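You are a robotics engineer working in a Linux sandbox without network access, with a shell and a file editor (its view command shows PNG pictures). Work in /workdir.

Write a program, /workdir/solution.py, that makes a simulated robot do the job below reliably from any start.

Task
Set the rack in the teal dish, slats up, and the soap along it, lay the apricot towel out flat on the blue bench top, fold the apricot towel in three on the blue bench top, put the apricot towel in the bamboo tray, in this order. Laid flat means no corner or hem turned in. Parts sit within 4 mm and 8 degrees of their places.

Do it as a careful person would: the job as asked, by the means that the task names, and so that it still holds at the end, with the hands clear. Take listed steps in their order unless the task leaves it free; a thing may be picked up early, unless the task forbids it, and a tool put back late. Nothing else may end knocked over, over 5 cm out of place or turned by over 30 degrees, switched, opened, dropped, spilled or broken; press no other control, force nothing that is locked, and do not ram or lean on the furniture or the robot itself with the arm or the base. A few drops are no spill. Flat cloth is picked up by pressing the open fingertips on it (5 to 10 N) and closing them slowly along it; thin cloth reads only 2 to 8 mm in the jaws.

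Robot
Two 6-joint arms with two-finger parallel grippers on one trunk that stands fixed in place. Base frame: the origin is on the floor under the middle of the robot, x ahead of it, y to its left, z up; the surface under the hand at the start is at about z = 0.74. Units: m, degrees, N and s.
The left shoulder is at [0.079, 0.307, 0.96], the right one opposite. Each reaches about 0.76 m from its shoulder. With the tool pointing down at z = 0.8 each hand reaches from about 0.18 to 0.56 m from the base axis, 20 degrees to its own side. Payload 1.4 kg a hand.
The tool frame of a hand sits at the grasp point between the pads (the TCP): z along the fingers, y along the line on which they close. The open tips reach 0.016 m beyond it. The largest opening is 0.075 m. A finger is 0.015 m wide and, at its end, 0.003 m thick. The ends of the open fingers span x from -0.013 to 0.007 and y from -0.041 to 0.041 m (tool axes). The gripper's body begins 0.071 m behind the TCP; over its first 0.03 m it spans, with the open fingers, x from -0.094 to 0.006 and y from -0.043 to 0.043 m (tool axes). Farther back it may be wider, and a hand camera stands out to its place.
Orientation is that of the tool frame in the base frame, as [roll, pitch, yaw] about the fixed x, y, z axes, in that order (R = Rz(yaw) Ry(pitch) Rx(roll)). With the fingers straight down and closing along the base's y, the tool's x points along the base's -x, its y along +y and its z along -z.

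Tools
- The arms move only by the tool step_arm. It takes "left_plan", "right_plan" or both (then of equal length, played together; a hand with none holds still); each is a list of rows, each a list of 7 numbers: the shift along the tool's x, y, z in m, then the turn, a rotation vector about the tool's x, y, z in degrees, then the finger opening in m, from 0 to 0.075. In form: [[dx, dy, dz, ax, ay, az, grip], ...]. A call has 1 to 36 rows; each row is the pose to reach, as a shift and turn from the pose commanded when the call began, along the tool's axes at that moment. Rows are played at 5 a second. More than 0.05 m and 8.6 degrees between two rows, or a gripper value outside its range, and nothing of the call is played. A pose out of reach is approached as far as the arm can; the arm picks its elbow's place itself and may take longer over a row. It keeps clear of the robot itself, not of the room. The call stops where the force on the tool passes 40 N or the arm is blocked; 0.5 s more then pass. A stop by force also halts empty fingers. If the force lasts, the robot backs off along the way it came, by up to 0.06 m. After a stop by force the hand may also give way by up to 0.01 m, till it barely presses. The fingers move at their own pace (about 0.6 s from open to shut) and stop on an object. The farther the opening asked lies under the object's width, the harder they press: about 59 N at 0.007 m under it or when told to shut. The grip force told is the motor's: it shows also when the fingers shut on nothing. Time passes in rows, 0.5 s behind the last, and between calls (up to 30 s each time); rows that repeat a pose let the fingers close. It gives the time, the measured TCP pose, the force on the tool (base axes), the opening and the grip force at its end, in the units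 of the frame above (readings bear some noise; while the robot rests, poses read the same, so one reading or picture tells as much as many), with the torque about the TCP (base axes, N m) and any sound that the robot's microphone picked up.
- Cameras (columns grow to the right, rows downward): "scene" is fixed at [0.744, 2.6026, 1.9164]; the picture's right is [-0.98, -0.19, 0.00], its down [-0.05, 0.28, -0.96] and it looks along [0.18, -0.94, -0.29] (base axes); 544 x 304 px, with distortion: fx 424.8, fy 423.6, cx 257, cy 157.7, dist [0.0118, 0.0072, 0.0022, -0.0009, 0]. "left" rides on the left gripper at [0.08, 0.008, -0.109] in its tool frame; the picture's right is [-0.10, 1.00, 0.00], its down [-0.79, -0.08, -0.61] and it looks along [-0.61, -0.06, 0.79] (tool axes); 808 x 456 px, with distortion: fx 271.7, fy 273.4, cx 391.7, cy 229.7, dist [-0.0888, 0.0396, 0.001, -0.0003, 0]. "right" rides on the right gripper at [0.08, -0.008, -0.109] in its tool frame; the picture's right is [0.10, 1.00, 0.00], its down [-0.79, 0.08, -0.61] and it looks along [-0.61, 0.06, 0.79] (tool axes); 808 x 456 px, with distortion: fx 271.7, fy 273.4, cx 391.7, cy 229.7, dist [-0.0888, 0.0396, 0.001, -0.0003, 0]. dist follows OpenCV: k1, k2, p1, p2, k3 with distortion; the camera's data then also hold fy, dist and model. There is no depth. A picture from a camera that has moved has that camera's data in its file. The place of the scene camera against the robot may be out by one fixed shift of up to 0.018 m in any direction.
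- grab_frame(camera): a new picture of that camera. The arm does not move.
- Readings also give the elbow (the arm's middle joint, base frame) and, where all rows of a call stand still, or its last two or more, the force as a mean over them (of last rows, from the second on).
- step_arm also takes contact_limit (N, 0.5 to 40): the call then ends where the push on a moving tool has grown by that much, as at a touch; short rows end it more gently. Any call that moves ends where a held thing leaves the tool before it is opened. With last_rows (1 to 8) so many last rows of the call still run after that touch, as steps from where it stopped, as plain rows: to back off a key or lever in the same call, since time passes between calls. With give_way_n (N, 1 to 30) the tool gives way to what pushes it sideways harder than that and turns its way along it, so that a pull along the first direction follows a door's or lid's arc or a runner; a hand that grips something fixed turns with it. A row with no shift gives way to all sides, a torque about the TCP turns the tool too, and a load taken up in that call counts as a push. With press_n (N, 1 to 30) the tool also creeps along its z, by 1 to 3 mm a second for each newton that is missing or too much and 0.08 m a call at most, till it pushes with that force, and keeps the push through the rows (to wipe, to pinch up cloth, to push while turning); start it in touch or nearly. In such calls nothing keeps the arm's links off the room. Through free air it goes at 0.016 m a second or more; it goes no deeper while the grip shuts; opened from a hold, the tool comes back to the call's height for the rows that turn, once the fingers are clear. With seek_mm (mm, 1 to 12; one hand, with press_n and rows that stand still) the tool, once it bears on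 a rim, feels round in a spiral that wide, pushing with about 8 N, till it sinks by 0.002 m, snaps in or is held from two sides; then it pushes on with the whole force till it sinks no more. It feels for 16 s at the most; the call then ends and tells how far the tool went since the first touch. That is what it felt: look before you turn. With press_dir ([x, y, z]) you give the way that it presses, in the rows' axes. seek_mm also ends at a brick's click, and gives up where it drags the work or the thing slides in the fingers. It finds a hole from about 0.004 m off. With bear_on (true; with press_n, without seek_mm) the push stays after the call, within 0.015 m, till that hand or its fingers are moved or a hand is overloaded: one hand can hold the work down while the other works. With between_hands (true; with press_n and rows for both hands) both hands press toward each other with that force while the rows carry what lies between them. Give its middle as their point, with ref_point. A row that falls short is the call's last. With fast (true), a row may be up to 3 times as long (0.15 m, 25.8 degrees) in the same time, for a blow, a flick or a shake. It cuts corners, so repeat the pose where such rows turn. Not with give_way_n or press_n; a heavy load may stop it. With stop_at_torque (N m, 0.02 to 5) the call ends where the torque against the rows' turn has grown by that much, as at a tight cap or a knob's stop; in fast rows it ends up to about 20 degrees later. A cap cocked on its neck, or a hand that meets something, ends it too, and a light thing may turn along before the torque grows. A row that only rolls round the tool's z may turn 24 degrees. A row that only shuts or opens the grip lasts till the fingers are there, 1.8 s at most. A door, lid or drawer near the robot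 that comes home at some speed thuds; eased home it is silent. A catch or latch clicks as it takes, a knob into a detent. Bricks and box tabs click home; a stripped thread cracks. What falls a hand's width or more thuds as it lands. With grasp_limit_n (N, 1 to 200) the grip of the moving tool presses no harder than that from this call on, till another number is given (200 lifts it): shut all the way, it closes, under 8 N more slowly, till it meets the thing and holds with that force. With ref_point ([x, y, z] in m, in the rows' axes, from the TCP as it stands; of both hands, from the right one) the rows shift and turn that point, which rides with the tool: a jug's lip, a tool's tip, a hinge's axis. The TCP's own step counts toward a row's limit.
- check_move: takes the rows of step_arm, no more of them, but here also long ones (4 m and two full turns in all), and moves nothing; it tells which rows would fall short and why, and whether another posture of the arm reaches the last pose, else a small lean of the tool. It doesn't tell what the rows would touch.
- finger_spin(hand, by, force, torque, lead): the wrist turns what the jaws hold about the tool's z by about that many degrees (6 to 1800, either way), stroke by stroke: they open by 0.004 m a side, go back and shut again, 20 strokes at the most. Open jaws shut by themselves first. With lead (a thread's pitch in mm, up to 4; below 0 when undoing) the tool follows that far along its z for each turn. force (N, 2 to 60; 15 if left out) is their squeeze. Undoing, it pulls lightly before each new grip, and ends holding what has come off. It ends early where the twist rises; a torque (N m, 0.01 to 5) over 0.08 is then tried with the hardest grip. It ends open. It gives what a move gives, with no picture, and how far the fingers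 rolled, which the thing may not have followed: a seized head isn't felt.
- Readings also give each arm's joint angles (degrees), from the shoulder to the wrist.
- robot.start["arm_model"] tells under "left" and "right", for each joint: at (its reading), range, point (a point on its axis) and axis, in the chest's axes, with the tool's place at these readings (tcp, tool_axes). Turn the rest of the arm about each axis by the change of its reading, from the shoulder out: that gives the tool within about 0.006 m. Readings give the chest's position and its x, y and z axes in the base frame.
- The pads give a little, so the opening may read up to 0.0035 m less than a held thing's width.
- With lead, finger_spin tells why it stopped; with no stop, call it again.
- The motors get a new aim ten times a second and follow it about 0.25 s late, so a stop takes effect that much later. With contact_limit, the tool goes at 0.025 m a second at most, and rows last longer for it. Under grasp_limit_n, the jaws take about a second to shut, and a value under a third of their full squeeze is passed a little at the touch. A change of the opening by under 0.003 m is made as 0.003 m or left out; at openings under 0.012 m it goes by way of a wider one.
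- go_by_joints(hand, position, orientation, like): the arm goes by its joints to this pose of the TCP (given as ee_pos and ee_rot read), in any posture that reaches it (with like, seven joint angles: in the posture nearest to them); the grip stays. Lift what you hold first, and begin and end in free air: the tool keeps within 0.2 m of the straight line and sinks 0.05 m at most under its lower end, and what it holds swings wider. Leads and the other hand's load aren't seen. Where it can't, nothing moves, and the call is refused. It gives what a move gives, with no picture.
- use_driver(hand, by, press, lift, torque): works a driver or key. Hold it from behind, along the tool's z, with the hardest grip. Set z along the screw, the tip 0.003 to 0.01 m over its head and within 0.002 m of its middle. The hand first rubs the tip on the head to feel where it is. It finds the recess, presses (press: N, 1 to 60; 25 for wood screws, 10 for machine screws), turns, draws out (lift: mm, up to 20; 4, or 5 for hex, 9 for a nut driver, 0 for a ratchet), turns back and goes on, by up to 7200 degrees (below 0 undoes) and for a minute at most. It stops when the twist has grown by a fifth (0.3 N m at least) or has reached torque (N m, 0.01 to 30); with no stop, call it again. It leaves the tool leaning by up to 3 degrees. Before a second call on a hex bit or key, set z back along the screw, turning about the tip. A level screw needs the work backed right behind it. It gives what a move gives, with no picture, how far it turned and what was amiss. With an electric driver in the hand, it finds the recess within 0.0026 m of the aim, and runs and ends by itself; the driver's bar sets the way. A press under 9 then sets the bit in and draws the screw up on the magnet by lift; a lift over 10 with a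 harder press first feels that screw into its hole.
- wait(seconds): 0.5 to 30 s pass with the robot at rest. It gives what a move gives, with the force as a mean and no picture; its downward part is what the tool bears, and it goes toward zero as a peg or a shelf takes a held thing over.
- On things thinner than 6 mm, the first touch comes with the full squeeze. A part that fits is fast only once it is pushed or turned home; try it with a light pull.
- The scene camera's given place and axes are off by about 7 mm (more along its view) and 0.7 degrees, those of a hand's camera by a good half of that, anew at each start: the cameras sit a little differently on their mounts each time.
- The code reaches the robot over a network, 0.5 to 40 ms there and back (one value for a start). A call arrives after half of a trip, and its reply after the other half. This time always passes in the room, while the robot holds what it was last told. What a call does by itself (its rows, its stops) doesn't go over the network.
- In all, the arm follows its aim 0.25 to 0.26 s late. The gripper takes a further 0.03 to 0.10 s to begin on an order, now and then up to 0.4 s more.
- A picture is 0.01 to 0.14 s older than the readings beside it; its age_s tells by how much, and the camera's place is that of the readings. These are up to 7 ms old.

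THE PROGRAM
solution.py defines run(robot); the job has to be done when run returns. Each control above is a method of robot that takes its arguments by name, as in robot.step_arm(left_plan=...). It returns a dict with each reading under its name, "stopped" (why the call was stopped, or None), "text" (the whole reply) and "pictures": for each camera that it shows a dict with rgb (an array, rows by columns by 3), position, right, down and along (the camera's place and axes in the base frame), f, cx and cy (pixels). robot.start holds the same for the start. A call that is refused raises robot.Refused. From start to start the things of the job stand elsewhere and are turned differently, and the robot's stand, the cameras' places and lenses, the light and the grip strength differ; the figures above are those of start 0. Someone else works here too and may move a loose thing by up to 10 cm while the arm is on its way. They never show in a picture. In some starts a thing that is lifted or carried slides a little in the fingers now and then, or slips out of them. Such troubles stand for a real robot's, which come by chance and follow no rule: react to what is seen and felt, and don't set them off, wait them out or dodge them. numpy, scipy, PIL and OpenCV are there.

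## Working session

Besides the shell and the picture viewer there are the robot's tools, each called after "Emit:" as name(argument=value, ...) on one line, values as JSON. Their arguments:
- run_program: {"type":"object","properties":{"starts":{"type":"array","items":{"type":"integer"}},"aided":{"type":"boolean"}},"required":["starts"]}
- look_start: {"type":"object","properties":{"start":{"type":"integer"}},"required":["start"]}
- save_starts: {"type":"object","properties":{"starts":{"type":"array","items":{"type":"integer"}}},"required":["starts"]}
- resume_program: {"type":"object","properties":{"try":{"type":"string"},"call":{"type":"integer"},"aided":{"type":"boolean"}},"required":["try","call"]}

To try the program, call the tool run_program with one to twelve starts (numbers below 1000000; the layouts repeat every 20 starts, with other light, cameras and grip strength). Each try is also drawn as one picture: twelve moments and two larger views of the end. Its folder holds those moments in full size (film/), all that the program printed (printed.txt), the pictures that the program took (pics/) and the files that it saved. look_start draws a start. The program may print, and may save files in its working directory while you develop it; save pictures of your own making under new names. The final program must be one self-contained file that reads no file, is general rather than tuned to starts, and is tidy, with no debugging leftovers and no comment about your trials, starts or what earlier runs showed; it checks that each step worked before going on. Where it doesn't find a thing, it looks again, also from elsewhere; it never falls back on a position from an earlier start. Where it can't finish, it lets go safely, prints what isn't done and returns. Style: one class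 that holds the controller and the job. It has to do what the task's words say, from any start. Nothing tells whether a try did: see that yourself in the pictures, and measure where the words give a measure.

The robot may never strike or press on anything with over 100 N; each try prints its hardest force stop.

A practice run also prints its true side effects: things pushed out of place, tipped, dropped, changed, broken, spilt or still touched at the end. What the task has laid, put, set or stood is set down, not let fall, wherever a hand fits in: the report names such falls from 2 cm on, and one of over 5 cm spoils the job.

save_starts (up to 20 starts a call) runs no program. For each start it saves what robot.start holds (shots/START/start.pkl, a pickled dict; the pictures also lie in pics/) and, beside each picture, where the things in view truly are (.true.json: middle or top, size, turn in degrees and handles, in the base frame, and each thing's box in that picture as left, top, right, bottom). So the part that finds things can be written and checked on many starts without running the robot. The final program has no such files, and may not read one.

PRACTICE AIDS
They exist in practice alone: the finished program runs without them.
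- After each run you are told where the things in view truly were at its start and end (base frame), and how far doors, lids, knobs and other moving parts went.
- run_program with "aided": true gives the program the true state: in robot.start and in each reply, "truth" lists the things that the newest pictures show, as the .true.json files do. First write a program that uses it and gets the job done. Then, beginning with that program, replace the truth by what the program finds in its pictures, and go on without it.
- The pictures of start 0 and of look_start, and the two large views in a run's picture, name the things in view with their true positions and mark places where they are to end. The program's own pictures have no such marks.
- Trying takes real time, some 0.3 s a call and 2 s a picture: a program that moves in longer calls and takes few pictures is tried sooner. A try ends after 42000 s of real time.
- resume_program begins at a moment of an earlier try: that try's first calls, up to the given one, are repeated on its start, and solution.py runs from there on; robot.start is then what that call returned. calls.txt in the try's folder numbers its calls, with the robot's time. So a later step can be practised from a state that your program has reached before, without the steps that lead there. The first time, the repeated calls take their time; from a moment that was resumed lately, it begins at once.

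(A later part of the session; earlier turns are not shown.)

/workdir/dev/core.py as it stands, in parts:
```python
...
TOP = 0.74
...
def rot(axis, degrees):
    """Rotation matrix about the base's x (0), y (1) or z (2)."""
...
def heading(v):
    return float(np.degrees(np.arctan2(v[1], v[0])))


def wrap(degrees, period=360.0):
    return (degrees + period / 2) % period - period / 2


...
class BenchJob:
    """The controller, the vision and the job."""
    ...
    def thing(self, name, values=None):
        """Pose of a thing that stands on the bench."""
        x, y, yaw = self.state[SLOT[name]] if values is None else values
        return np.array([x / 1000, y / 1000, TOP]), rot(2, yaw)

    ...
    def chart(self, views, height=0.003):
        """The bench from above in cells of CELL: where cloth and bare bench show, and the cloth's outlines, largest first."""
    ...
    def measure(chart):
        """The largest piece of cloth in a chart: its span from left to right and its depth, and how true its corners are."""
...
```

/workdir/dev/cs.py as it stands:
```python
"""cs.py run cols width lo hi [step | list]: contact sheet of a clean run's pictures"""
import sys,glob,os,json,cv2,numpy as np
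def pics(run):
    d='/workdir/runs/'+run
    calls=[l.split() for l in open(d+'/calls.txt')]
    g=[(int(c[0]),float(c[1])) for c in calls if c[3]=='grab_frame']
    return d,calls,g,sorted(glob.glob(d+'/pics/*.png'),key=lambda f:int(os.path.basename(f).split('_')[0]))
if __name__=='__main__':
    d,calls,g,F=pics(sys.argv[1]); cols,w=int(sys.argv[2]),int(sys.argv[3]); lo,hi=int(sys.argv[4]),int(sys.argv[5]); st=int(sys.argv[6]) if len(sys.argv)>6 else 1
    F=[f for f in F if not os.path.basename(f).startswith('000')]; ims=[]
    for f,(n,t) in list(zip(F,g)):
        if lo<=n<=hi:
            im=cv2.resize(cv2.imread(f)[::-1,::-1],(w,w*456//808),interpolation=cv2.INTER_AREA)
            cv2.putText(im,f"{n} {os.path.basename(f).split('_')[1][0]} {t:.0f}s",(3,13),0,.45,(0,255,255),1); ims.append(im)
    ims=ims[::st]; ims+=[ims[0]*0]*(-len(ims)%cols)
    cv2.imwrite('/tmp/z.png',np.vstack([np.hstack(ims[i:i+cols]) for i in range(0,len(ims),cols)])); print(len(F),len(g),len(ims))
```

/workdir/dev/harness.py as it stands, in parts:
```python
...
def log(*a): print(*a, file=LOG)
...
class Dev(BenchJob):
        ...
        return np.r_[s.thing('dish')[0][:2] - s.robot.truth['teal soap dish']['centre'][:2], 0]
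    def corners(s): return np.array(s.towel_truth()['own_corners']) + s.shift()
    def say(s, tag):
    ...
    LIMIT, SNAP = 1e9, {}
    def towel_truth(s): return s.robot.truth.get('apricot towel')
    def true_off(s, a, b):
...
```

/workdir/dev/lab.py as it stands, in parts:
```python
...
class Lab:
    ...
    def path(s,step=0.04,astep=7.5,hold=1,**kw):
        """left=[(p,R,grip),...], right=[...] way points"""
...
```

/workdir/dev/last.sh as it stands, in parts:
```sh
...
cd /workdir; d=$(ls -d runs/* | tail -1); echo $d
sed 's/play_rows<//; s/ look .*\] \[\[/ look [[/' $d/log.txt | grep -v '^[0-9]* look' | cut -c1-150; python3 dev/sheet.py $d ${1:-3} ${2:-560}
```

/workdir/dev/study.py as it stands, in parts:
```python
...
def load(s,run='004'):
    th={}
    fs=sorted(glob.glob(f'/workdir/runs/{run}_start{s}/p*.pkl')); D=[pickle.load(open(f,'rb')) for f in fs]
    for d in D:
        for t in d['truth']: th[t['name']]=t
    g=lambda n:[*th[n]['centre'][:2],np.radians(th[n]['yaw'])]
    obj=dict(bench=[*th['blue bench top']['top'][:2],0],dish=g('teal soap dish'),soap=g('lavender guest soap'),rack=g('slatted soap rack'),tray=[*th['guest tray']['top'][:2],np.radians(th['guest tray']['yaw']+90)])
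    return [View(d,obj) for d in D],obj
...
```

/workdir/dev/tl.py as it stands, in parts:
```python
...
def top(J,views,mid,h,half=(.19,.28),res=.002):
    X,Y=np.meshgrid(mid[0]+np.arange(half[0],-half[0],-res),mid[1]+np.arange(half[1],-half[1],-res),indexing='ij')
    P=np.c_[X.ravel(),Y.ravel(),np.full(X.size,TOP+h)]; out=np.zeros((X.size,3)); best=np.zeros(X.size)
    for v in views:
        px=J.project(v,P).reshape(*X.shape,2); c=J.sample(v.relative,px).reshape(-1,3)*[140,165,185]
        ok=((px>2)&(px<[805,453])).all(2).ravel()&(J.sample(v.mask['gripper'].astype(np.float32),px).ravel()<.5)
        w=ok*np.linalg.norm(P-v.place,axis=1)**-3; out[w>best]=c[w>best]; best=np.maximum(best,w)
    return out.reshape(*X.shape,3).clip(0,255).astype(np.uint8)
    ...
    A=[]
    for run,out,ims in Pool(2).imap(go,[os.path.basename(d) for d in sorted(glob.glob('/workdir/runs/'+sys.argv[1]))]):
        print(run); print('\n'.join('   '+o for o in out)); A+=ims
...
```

```bash
cd /workdir/dev; ./ev.sh '044*' | cut -c1-420
```

```text
== 044_start500
SEAT@62 SEAT@92 
 88@92: !held 
 98@116:Ra T.324 LC19 RA94 
 117@145:Lh T.45 LC15 RA20 spr(LC15 RA17) flap(.52) c[A26,D11,B6] a[B3] ste(LC18 RB31) 
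 151@212:LhRf cur(LC14 RB29) laid(.38) 
 156@227: I(.417 .157 .0519 .423 F .44) a[D9] 
 168@246:Lf T.458 LD19 RB30 spr(LD21 RB31) flap(.45) c[A5,B9,D177,C11] a[A3] ste(LD27 RA28) 
 196@308:LfRf cur(LD25 RA27) laid(.93) 
 201@324: I(.436 .280 .1157 .508 T .97) CHEC@335 pull(.97) a[D14] c[C9] c[C9] a[C6] end(.97) ssssss firs(12)]) sss I(.282 .159 .0431 .304 F .36) FOLD@406T stack(.03 .0101 .0) down(.31) down(.27) down(.31) I(.154 .269 .0397 .295 F .34) PUT_@477T CHEC@480
== 044_start501
SEAT@38 SEAT@65 
 70@64: 
 80@87:Ra T.31 LC18 RA101 
 99@116:Lh T.376 LC14 RA78 
 118@146:Rh T.414 LC7 RA83 
 142@187:Lh T.391 LC8 RA12 
 163@222:Rh T.428 LC18 RA17 spr(LC15 RA13) flap(.37) c[A207,D101,C7,C34] 
 186@266: I(.421 .120 .0462 .426 F .41) a[] a[C33] 
 202@296:Lf T.48 LC57 RA21 spr(LC55 RA19) flap(.48) c[B6,A6,A91] a[B3] ste(LC62 RB32) 
 230@352:LfRf cur(LC60 RB32) laid(.8) 
 235@368: I(.414 .270 .0963 .378 F .82) c[B9,A13,C10] a[C8] c[B3,A5,D225,C114] a[B5] 
 257@409:LfRf cur(LC26 RB35) laid(.94) 
 262@425: I(.433 .269 .1150 .508 T .97) CHEC@437 pull(.97) a[B9] c[A4] a[A6] end(.95) ssssss firs(10)]) sss I(.283 .172 .0453 .297 F .38) FOLD@500T stack(.03 .009 .0) down(.34) down(.34) down(.34) I(.165 .280 .0450 .306 F .39) PUT_@574T CHEC@576
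== 044_start502
!held SEAT@59 SEAT@82 
 86@81: 
 95@104:Ra T.329 LC14 RA100 
 114@134:Lh T.391 LC12 RA58 
 138@174:Rh T.399 LC16 RA53 
 158@208:Lh T.433 LC18 RA17 spr(LC20 RA14) flap(.5) c[D10,B4] a[B5] ste(LC20 RB28) 
 186@267:LhRf cur(LC17 RB26) laid(.39) 
 191@282: I(.394 .180 .0494 .415 F .42) a[D7] 
 204@305:Rf T.476 LB14 RD21 spr(LB16 RD24) flap(.59) c[C16,B43,A10] a[A10] ste(LA28 RD25) 
 232@366:LfRf cur(LA27 RD24) laid(.48) 
 237@382: I(.383 .240 .0597 .415 F .5) a[A9] 
 250@406:Lf T.434 LA29 RC27 spr(LA31 RC30) flap(.34) c[D5,C23,C78] a[D7] ste(LA38 RD29) 
 278@472:LfRf cur(LA31 RD27) laid(.5) 
 283@488: I(.412 .199 .0628 .383 F .53) a[D8] 
 296@510:Rf T.391 LA25 RD29 
 314@543:Lh T.446 LA23 RC53 spr(LA23 RC58) flap(.4) c[D7,C17,C94,B9] a[D5] ste(LA25 RD26) 
 342@599:LhRf cur(LA24 RD26) laid(.56) 
 347@614: I(.386 .226 .0745 .388 F .63) a[C7] 
 360@638:Rf 
 389@686:Rf T.475 LA20 RC30 spr(LA21 RC31) flap(.45) c[A16,B7] a[B6] ste(LB28 RC32) 
 417@741:LfRf cur(LB28 RC32) laid(.95) 
 422@758: I(.431 .271 .1147 .494 T .98) CHEC@773 pull(.98) a[B13] c[A8] a[A3] end(.95) ssssss firs(4)]) sss I(.281 .173 .0471 .303 F .4) FOLD@833T stack(.03 .0092 .0) down(.27) down(.29) down(.29) I(.153 .278 .0397 .282 F .34) PUT_@905T CHEC@908
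== 044_start503
SEAT@40 SEAT@71 
 76@70: 
 86@93:Ra T.351 LC26 RA92 
 111@132:Lh 
 135@166:Lh 
 141@173:Lh 
 168@207:Lh 
 199@249:Lh 
 203@263: I(.241 .182 .0332 .220 F .29) a[A7] 
 215@281:Rf T.473 LC22 RA22 spr(LC22 RA26) flap(.46) c[C55,C21,D9] a[D8] ste(LD26 RA30) 
 249@351:LfRf cur(LD23 RA28) laid(.92) 
 254@368: I(.434 .276 .1142 .501 T .97) CHEC@378 pull(.97) a[A4] c[B4] a[B4] end(.94) ssssss firs(6)]) sss I(.287 .158 .0431 .298 F .36) FOLD@442T stack(.03 .0106 .0) down(.32) I(.157 .264 .0385 .277 F .35) PUT_@486T SEAT@548 CHEC@548
== 044_start504
SEAT@37 SEAT@56 
 57@55: !held 
 67@77:Ra T.344 LC47 RA95 
 86@104:Lh T.469 LC51 RA30 spr(LC52 RA28) flap(.57) c[B14,D7] a[B14] !held a[B12] ste(LC47 RB38) 
 122@187:LhRf cur(LC51 RB39) laid(.35) 
 127@202: I(.402 .159 .0488 .412 F .41) a[D4] 
 140@227:Rf T.48 LB14 RD23 spr(LB5 RD22) flap(.6) c[C13,B66,A5] a[A5] ste(LA36 RD27) 
 168@283:LfRf cur(LA37 RD23) laid(.44) 
 173@300: I(.381 .222 .0544 .397 F .47) a[A14] 
 185@322:Lf T.455 LA38 RC24 spr(LA39 RC22) flap(.57) c[D13,C79,A245,A187,B8] a[D7] ste(LA43 RD26) 
 213@384:LfRf cur(LA44 RD25) laid(.93) 
 218@400: I(.432 .276 .1138 .503 T .98) CHEC@415 pull(.98) a[A13] c[B7] a[B12] end(.94) ssssss firs(5)]) sss I(.281 .164 .0423 .302 F .37) FOLD@474T stack(.03 .0099 .0) down(.31) down(.31) down(.32) I(.153 .277 .0406 .305 F .35) PUT_@544T CHEC@548
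== 044_start505
SEAT@38 SEAT@70 
 73@70: !held 
 84@94:Ra T.306 LC31 RA99 
 103@125:Lh T.423 LC32 RA20 spr(LC31 RA15) flap(.53) c[B6,D11] a[B6] ste(LC32 RB32) 
 132@187:LhRf cur(LC32 RB30) laid(.36) 
 137@203: I(.390 .163 .0449 .414 F .39) a[] a[D10] 
 153@229:Lf T.496 LD21 RB11 spr(LD18 RB6) flap(.24) c[A39,A25] 
 174@274:Lf 
 204@321:Lf T.495 LD21 RB12 spr(LD19 RB8) flap(.6) c[A6,B67,C13] a[A4] ste(LD19 RA24) 
 233@371:LfRf cur(LD16 RA19) laid(.5) 
 238@386: I(.394 .253 .0644 .416 F .53) a[A6] 
 250@408:Rf T.436 LC42 RA28 spr(LC36 RA29) flap(.41) c[B38,B177,D142,C101] 
 277@469:Rf T.445 LC24 RA33 spr(LC20 RA29) flap(.47) c[B8,C195,C58,D7] a[D7] ste(LD26 RA37) 
 305@529:LfRf cur(LD26 RA33) laid(.84) 
 310@545: I(.430 .268 .1064 .488 F .9) c[D5,B10,C62] a[D8] c[A4,B8,C80] a[A5] 
 332@584:LfRf cur(LD26 RA33) laid(.92) 
 337@600: I(.438 .279 .1157 .508 T .98) CHEC@615 pull(.98) a[A8] c[B4] a[] end(.94) ssssss firs(7)]) sss I(.277 .170 .0451 .304 F .38) FOLD@675T stack(.03 .0099 .0) down(.3) I(.158 .270 .0409 .293 F .35) PUT_@722T CHEC@726
== 044_start506
SEAT@36 SEAT@63 
 69@62: 
 77@85:Ra 
 105@125:Ra 
 136@168:Ra T.405 LB20 RD88 
 161@213:Ra T.409 LB36 RD87 
 179@246:Lh T.426 LA57 RD18 spr(LA59 RD19) flap(.45) c[D112,C15] 
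 202@291: I(.440 .152 .0630 .455 F .56) a[A125] a[A120] a[A115] a[A101] a[D117] 
 247@388:Rf T.429 LB21 RD79 spr(LB16 RD76) flap(.43) c[D154,B10,B118] a[B116] a[A125] a[A122] a[A116] 
 301@503:Rf T.42 LA28 RD75 spr(LA21 RD75) flap(.44) c[B9,B119] a[B126] a[A125] a[A130] a[A125] 
 358@621: I(.404 .171 .0567 .421 F .5) a[A124] 
 371@649:Lf T.427 LA92 RD2 spr(LA96 RC28) flap(.56) c[D6,C58] a[D6] ste(LA75 RD25) 
 399@707:LfRf cur(LA66 RD23) laid(.7) 
 404@723: I(.414 .254 .0860 .439 F .75) a[D3] 
 416@742:Rf 
 433@767:Rf 
 462@808:Rf T.458 LB18 RD22 !held spr(RD26) 
 480@836:Rf T.461 LB32 RD23 spr(LB32 RD26) flap(.4) c[B11,A6] a[A8] ste(LA40 RD33) 
 508@887:LfRf cur(LA40 RD30) laid(.93) 
 513@903: I(.428 .280 .1130 .495 T .97) c[D5,C31,B13,A12] a[A12] c[D4,C25,C191,C222,B4] a[D3] !held a[D4] 
 544@956:LfRf cur(LA38 RD28) laid(.89) 
 549@978: I(.427 .280 .1119 .497 F .96) c[D12,C36,B15,A18] a[A17] c[D6,C25,C195,B7] a[D5] 
 571@1018:LfRf cur(LA44 RD27) laid(.87) 
 576@1034: I(.428 .275 .1113 .496 F .96) c[D6,C33,C216,B13,A26] a[A23] c[D8,C27,B5] a[D7] 
 598@1070:LfRf cur(LA49 RD31) laid(.92) 
 603@1087: I(.427 .274 .1109 .497 F .95) CHEC@1098 pull(.95) a[D6] c[C23] c[C23] a[C22] end(.98) ssssss firs(3)]) sss I(.277 .176 .0449 .301 F .39) FOLD@1161T stack(.03 .0124 .0) down(.32) I(.170 .266 .0417 .286 F .36) PUT_@1208T CHEC@1210
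== 044_start507
SEAT@60 SEAT@89 
 99@89: 
 109@113:Ra T.329 LC16 RA92 
 128@141:Lh T.371 LC17 RB73 
 153@187:Rh T.282 LC45 RB75 
 173@217:Lh T.416 LC45 RA28 
 192@253:Rh 
 209@277:Rh T.431 LC17 RA30 spr(LC20 RA29) flap(.52) c[B6,C72,D10] a[D12] ste(LD23 RA29) 
 237@330:LfRh cur(LD22 RA29) laid(.37) 
 242@346: I(.403 .148 .0480 .401 F .42) a[B11] 
 255@367:Lf T.461 LB27 RD35 spr(LB24 RD33) flap(.58) c[C12,D68,A11] a[C8] ste(LB24 RC28) 
 283@420:LfRf cur(LB23 RC27) laid(.49) 
 288@436: I(.436 .202 .0625 .416 F .51) a[C3] 
 301@458:Rf T.423 LA20 RC22 spr(LA23 RC25) flap(.37) c[B5,A100,A12] a[B7] ste(LB28 RC35) 
 335@531:LfRf cur(LB26 RC29) laid(.95) 
 340@547: I(.434 .272 .1149 .502 T .97) CHEC@557 pull(.97) a[C10] c[D8] a[D10] end(.9) ssssss firs(4)]) sss I(.274 .162 .0400 .295 F .34) FOLD@619T stack(.03 .0095 .0) down(.33) down(.33) down(.34) I(.194 .287 .0452 .288 F .38) PUT_@689F 
 409@688: I(.210 .338 .0589 .354 F .38) a[] 
 425@715:La T.284 LC51 RA13 
 446@754:Rh T.433 LC23 RA14 spr(LC17 RA16) flap(.44) c[B18,C63,C17,D9] a[D9] ste(LD24 RA15) 
 480@822:LfRh cur(LD23 RA14) laid(.34) 
 485@837: I(.382 .163 .0444 .387 F .38) a[B17] 
 498@859:Lf T.478 LB20 RD21 spr(LB18 RD14) flap(.48) c[C64,D4,C99,A14] a[C55] ste(LB25 RD66) 
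 526@913:LfRf cur(LB18 RD60) laid(.57) 
 531@928: I(.420 .207 .0696 .445 F .6) a[D81] a[] 
 555@968:La T.451 LB29 RD16 
 573@1001:Rh 
 594@1032:Rh T.421 LB37 RD6 spr(LB36 RD7) flap(.43) c[D154,B74,B17,A19] a[A28] 
 629@1103:Lf
== 044_start508
SEAT@52 !held SEAT@154 
 164@154: 
 173@176:Ra T.329 LC26 RA105 
 192@205:Lh T.369 LC35 RA74 
 210@234:Rh T.365 LD14 RB62 
 231@270:Lh T.432 LD26 RB20 spr(LD25 RB21) flap(.5) c[A4,B23,B59,D195,C14] a[A3] ste(LD28 RA33) 
 259@330:LhRf cur(LD23 RA32) laid(.68) 
 264@344: I(.427 .226 .0911 .462 F .77) a[B6] 
 277@371:Rf T.483 LD31 RB25 spr(LD29 RB28) flap(.38) c[D132,D8,C14] a[C17] ste(LD87 RB32) 
 305@427:LfRf cur(LD88 RB31) laid(.62) 
 310@443: I(.417 .259 .0765 .426 F .67) a[D8] 
 323@466:Lf T.483 LD35 RB40 spr(LD33 RB36) flap(.6) c[A4,C16] a[A3] ste(LD32 RA35) 
 351@525:LfRf cur(LD27 RA33) laid(.55) 
 356@545: I(.394 .257 .0671 .404 F .56) a[A3] 
 370@567:Rf T.443 LC76 RA26 spr(LC85 RA29) flap(.62) c[B6,C117,C17] 
 391@606:Rf T.474 LC21 RA31 spr(LC27 RA29) flap(.47) c[B7,D65] 
 415@654: I(.438 .181 .0575 .438 F .49) a[B3] 
 428@681:Rf !held 
 431@687: I(.437 .173 .0558 .423 F .49) a[B7] 
 444@714:Rf T.482 LD18 RB33 spr(LD17 RB37) flap(.44) c[A6,A222,D214,D14,C13] a[C16] ste(LC23 RB39) 
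 472@768:LfRf cur(LC22 RB39) laid(.94) 
 477@784: I(.434 .273 .1168 .506 T .99) CHEC@799 pull(.99) a[C22] c[D12] c[D11] c[D9] c[D9] a[D9] end(.96) ssssss firs(4)]) sss I(.279 .157 .0425 .307 F .36) FOLD@865T stack(.03 .0119 .0) down(.28) I(.150 .265 .0373 .267 F .32) PUT_@910T CHEC@912
== 044_start511
SEAT@42 SEAT@67 
 76@66: 
 86@89:Ra T.333 LC13 RA102 
 105@117:Lh T.455 LC8 RA49 spr(LC6 RA47) flap(.44) c[B13,D8] a[B12] ste(LC7 RB27) 
 134@175:LhRf cur(LC5 RB26) laid(.77) 
 139@190: I(.430 .252 .0986 .480 F .82) c[A13,C15,D6] a[D7] !held a[D3] c[A9,C14] a[A8] 
 169@249:LfRf cur(LD27 RA35) laid(.95) 
 174@264: I(.446 .280 .1184 .513 T 1.0) CHEC@280 pull(1.0) a[A16] c[B5] c[B6] a[B6] end(.93) ssssss firs(4)]) sss I(.283 .160 .0431 .301 F .36) FOLD@343T stack(.03 .0102 .0) down(.3) I(.104 .271 .0258 .276 F .35) PUT_@390F 
 240@390: I(.090 .202 .0169 .207 F .35) !held 
 254@415:La T.406 LA115 RC23 
 279@461:Rh T.473 LA28 RC31 spr(LA22 RC29) flap(.61) c[D10,B3] a[B3] ste(LB32 RC35) 
 307@517:LfRh cur(LB31 RC33) laid(.42) 
 312@532: I(.388 .183 .0519 .415 F .44) a[D10] 
 325@555:Lf T.495 LD27 RB29 spr(LD25) 
 343@588:Lf T.495 LD26 RB32 spr(LD24 RB27) flap(.47) c[B94,B45,A9,C25] 
 366@635: I(.421 .166 .0577 .403 F .49) a[C17] 
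 379@659:Lf T.463 LC30 RA42 spr(LC28 RA40) flap(.44) c[B6,A4,D34] a[] 
 402@702:Lf T.482 LC30 RA22 spr(LC28 RA20) flap(.6) c[B5,A8,C222,C199] a[B5] ste(LC33 RB38) 
 432@758:LfRf cur(LC30 RB36) laid(.94) 
 437@773: I(.438 .268 .1152 .505 T .97) CHEC@789 pull(.97) a[B6] c[A7] c[A7] a[A11] end(.95) ssssss firs(5)]) sss I(.286 .159 .0436 .303 F .38) FOLD@854T stack(.03 .0114 .0) down(.33) I(.092 .270 .0247 .282 F .36) PUT_@903F 
 504@903: I(.084 .254 .0162 .266 F .36) 
 518@933:La T.392 LA114 RD22 
 537@966:Rh T.445 LB33 RD20 spr(LB29 RD23) flap(.48) c[C8] 
 560@1014: I(.431 .175 .0588 .426 F .49) a[C4] 
 572@1032:Rf T.484 LA18 RC26 spr(LA11 RC28) flap(.5) c[D10,A37,B4] a[B4] ste(LB31 RC30) 
 600@1092:LfRf cur(LB28 RC29) laid(.94) 
 605@1108:
== 044_start512
SEAT@40 !held SEAT@167 
 173@167: 
 182@188:Ra T.198 LC30 RA87 
 203@216:Lh T.443 LC21 RA23 spr(LC28 RA24) flap(.48) c[A10,C190,D10] 
 227@263: I(.422 .169 .0586 .400 F .49) a[D6] 
 240@290:Lf 
 269@334:Lf T.468 LD13 RB32 spr(LD15 RB29) flap(.38) c[A7,B12,B91,A87] a[A5] ste(LD21 RA30) 
 303@398:LfRf cur(LD22 RA29) laid(.93) 
 308@419: I(.432 .286 .1171 .502 T .97) CHEC@431 pull(.97) a[A10] c[B4] a[B4] end(.94) ssssss firs(4)]) sss I(.286 .174 .0454 .300 F .38) FOLD@498T stack(.03 .0094 .0) down(.31) down(.31) I(.157 .276 .0414 .302 F .35) PUT_@556T SEAT@639 CHEC@639
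== 044_start517
SEAT@52 SEAT@81 
 91@81: 
 100@108:Ra T.36 LC23 RA104 
 123@152:Lh T.396 LC12 RA39 
 148@191:Rh T.371 LC36 RA33 
 168@224:Lh 
 191@258:Lh T.419 LD69 RA26 
 209@288:Rh T.421 LC37 RA23 spr(LC29 RA23) flap(.39) c[B6,B116,C9,D66,C273] 
 244@351: I(.405 .132 .0478 .410 F .42) a[] a[D58] 
 260@377:Lf T.446 LD40 RB23 spr(LD41 RB21) flap(.44) c[A4,B9,B82] a[A3] ste(LC71 RA28) 
 288@437:LfRf cur(LC83 RA27) laid(.89) 
 293@453: I(.437 .278 .1144 .487 F .97) c[A10,B12,B140,C209,C180,C62,D10,C304] a[D10] c[A6,B9,C66] a[A3] 
 315@493:LfRf cur(LD31 RA33) laid(.92) 
 320@510: I(.431 .278 .1128 .496 T .96) c[B14,C205,C19] c[A17,B10,C22,D25] a[A18] 
 336@540:Rf T.437 LC44 RA35 spr(LC47 RA36) flap(.42) c[C23,D14,C269] a[D12] ste(LD32 RA54) 
 364@595:LfRf cur(LD30 RA47) laid(.86) 
 369@612: I(.420 .278 .1065 .465 F .91) c[A13,B19,C207,C19,D10,C282] a[D10] c[A3,B11,C20] a[A3] 
 391@652:LfRf cur(LD33 RA34) laid(.91) 
 396@669: I(.431 .279 .1140 .498 T .97) CHEC@680 pull(.97) a[A11] c[B8] c[B8] a[B7] end(.97) ssssss firs(3)]) sss I(.279 .162 .0427 .303 F .37) FOLD@744T stack(.03 .0105 .0) down(.32) I(.149 .278 .0405 .300 F .36) PUT_@792T CHEC@795
```

```bash
cd /workdir/dev; export PYTHONPATH=$PYTHONPATH:.; cat > /tmp/v3.py <<'E'
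from tl import *
import re
rows=[]
for d in sorted(glob.glob('/workdir/runs/'+sys.argv[1])):
    run=os.path.basename(d); L=open(d+'/log.txt').read().splitlines()
    for i,l in enumerate(L):
        if 'PUT_IN_TRAY' in l:
            n=int(l.split()[2]); 
            try: Q=[load(run,n+k) for k in (-4,-2,0)]
            except Exception as e: print(run,n,e); continue
            J=Q[-1][0]; V=[q[1] for q in Q]; c=J.chart(V,.018); f=J.measure(c)
            p,R=J.thing('tray'); R=rot(2,wrap(heading(R[:,0]),180))
            im=np.ascontiguousarray(top(J,V,p,.018,(.19,.15),.001)[...,::-1])
            P=lambda q:np.c_[(p[1]+.15-q[:,1])*1000,(p[0]+.19-q[:,0])*1000].round().astype(np.int32)
            for o in c.outlines: cv2.polylines(im,[P(o)],True,(0,0,255),1)
            T=Q[-1][2]['apricot towel']; sh=np.r_[J.thing('tray')[0][:2]-Q[-1][2]['bamboo tray']['centre'][:2],0]
            for k in np.array(T['own_corners'])+sh: cv2.circle(im,tuple(P(k[None])[0].tolist()),3,(255,0,0),-1)
            cv2.polylines(im,[P(np.array(T['corners'])+sh)],True,(255,0,0),1)
            cv2.putText(im,f'{run[-3:]} {n} {f.span:.3f} {f.depth:.3f} top {T["top_z"]-TOP:.3f}',(3,13),0,.45,(0,0,0),1); rows.append(im[:380,:300])
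ims=rows; ims+=[ims[0]*0]*(-len(ims)%5); cv2.imwrite('/tmp/z.png',np.vstack([np.hstack(ims[i:i+5]) for i in range(0,len(ims),5)]))
E
python3 /tmp/v3.py '044*'
```

```text
(no output)
```

View /tmp/z.png

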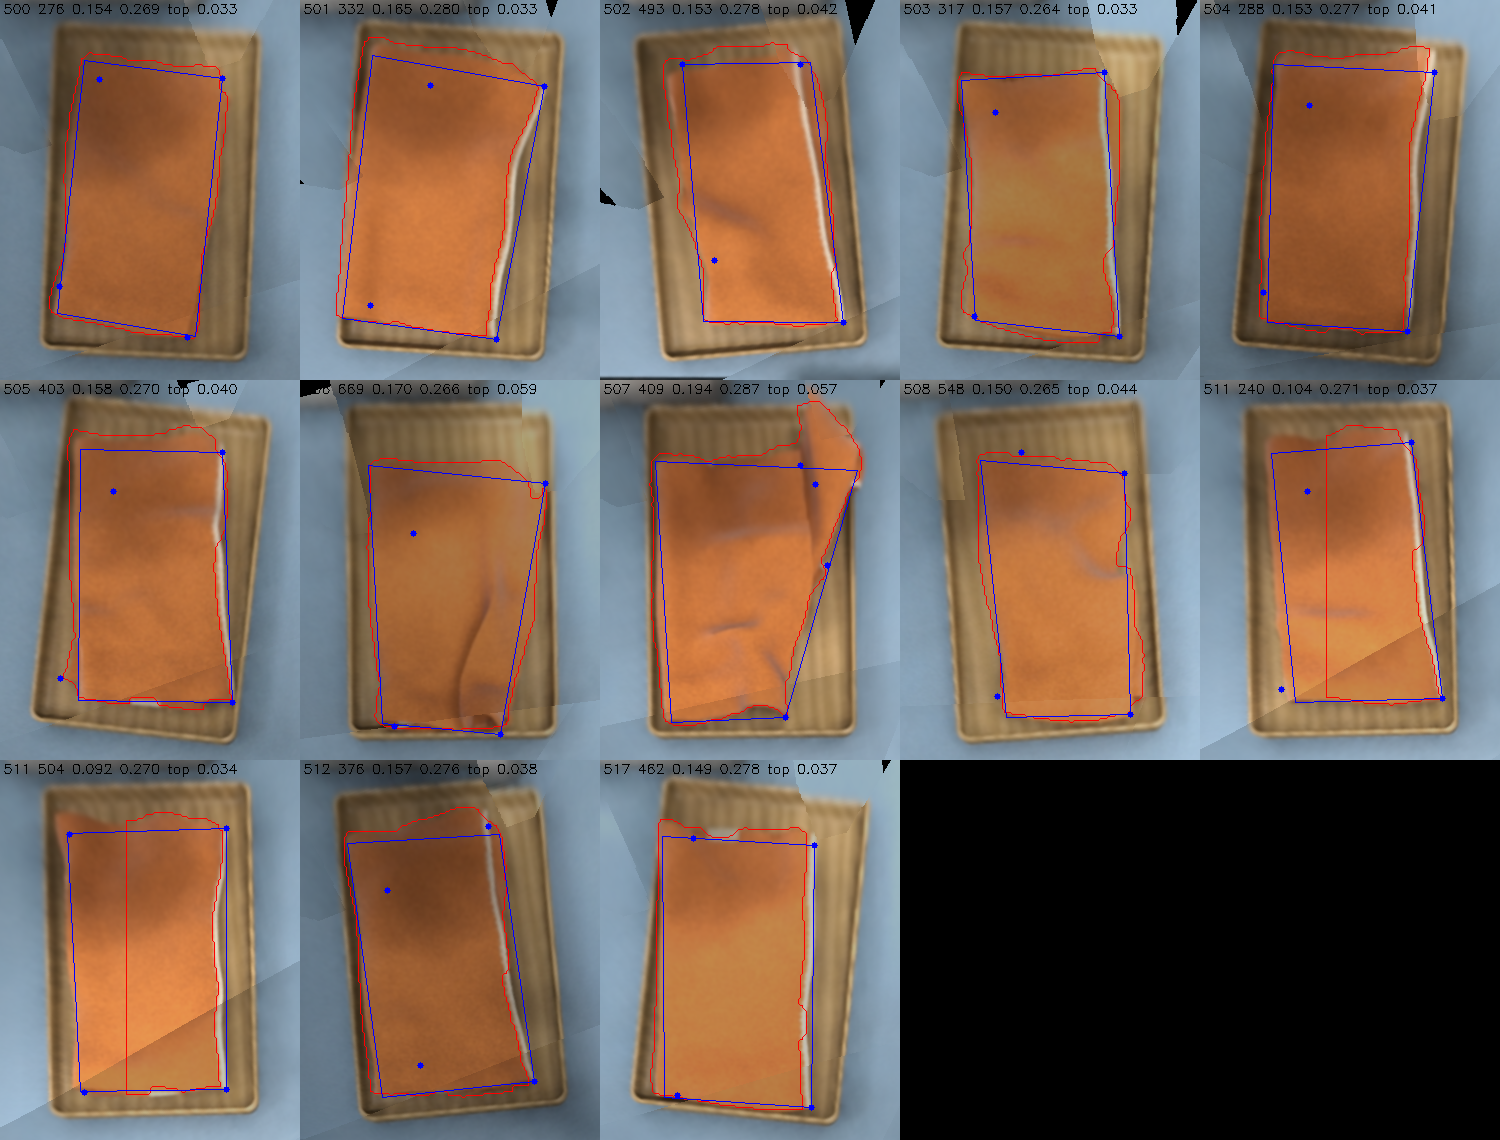

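```bash
cd /workdir/dev; export PYTHONPATH=$PYTHONPATH:.; cat > /tmp/k3.py <<'E'
from relook import *
import os
np.set_printoptions(precision=3,suppress=True)
for d in sorted(glob.glob('/workdir/runs/'+sys.argv[1])):
    F=sorted(glob.glob(d+'/p[0-9]*_[lr]*.pkl')); out=[]
    for f in (F[1],F[5],F[len(F)//2],F[-1]):
        p=pickle.load(open(f,'rb')); J=BenchJob.__new__(BenchJob); J.__dict__.update(p['job']); out.append(J.thing('bench')[0][:2])
    T=p['truth']; b=[k for k in T if 'bench' in k]
    print(os.path.basename(d),*out,[(T[k].get('centre') or T[k].get('top'),T[k].get('size')) for k in b],J.thing('tray')[0][:2])
E
python3 /tmp/k3.py '044*'; sed -n '/def place_bench/,/^    def [a-z_]*(self/p' part2_vision.py
```

```text
044_start500 [0.623 0.071] [0.625 0.071] [0.629 0.072] [0.629 0.074] [([0.628, 0.07, 0.74], [1.186, 0.69])] [0.476 0.484]
044_start501 [0.569 0.181] [0.571 0.168] [0.571 0.168] [0.571 0.169] [([0.578, 0.17, 0.74], [1.186, 0.69])] [0.428 0.549]
044_start502 [0.523 0.067] [0.52  0.068] [0.526 0.074] [0.523 0.076] [([0.528, 0.07, 0.74], [1.186, 0.69])] [0.366 0.482]
044_start503 [0.574 0.123] [0.57  0.116] [0.569 0.118] [0.57  0.119] [([0.578, 0.12, 0.74], [1.186, 0.69])] [0.419 0.461]
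044_start504 [0.576 0.022] [0.568 0.024] [0.56 0.02] [0.563 0.018] [([0.578, 0.02, 0.74], [1.186, 0.69])] [0.411 0.398]
044_start505 [0.673 0.15 ] [0.673 0.164] [0.681 0.173] [0.679 0.176] [([0.678, 0.17, 0.74], [1.186, 0.69])] [0.527 0.518]
044_start506 [0.575 0.022] [0.573 0.022] [0.571 0.019] [0.572 0.018] [([0.578, 0.02, 0.74], [1.186, 0.69])] [0.436 0.385]
044_start507 [0.669 0.114] [0.675 0.115] [0.679 0.127] [0.675 0.131] [([0.678, 0.12, 0.74], [1.186, 0.69])] [0.538 0.459]
044_start508 [0.67  0.019] [0.675 0.02 ] [0.683 0.021] [0.679 0.026] [([0.678, 0.02, 0.74], [1.186, 0.69])] [0.53  0.363]
044_start511 [0.682 0.06 ] [0.667 0.06 ] [0.667 0.057] [0.667 0.057] [([0.678, 0.22, 0.74], [1.186, 0.69])] [0.52  0.625]
044_start512 [0.582 0.12 ] [0.585 0.119] [0.577 0.116] [0.578 0.115] [([0.578, 0.12, 0.74], [1.186, 0.69])] [0.429 0.495]
044_start517 [0.633 0.122] [0.628 0.118] [0.621 0.115] [0.625 0.113] [([0.628, 0.12, 0.74], [1.186, 0.69])] [0.475 0.462]
    def place_bench(self, views):
        """A first guess of the bench's place: its outlines run along its edges, or inside them round what hides it."""
        def score(view, place):
            self.state[SLOT["bench"]] = place
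            near, edges = self.pair(view, "bench", self.thing("bench"), view.bench, 30)
            error = self.misfit(view, "bench", self.thing("bench"), near, edges)
            outside, near_outside = ((~self.over_bench(self.cast(view, rays))).sum() for rays in (view.bench, near))
            return (1 - (error / 30) ** 2).sum() - 2 * (outside - near_outside)

        guesses = [(x, y, 0.0) for x in range(440, 801, 30) for y in range(-150, 401, 30)]
        self.state[SLOT["bench"]] = max(guesses, key=lambda place: sum(score(view, place) for view in views))
        self.found.add("bench")

    def adjust(self, view, seen, tips, gates):
```

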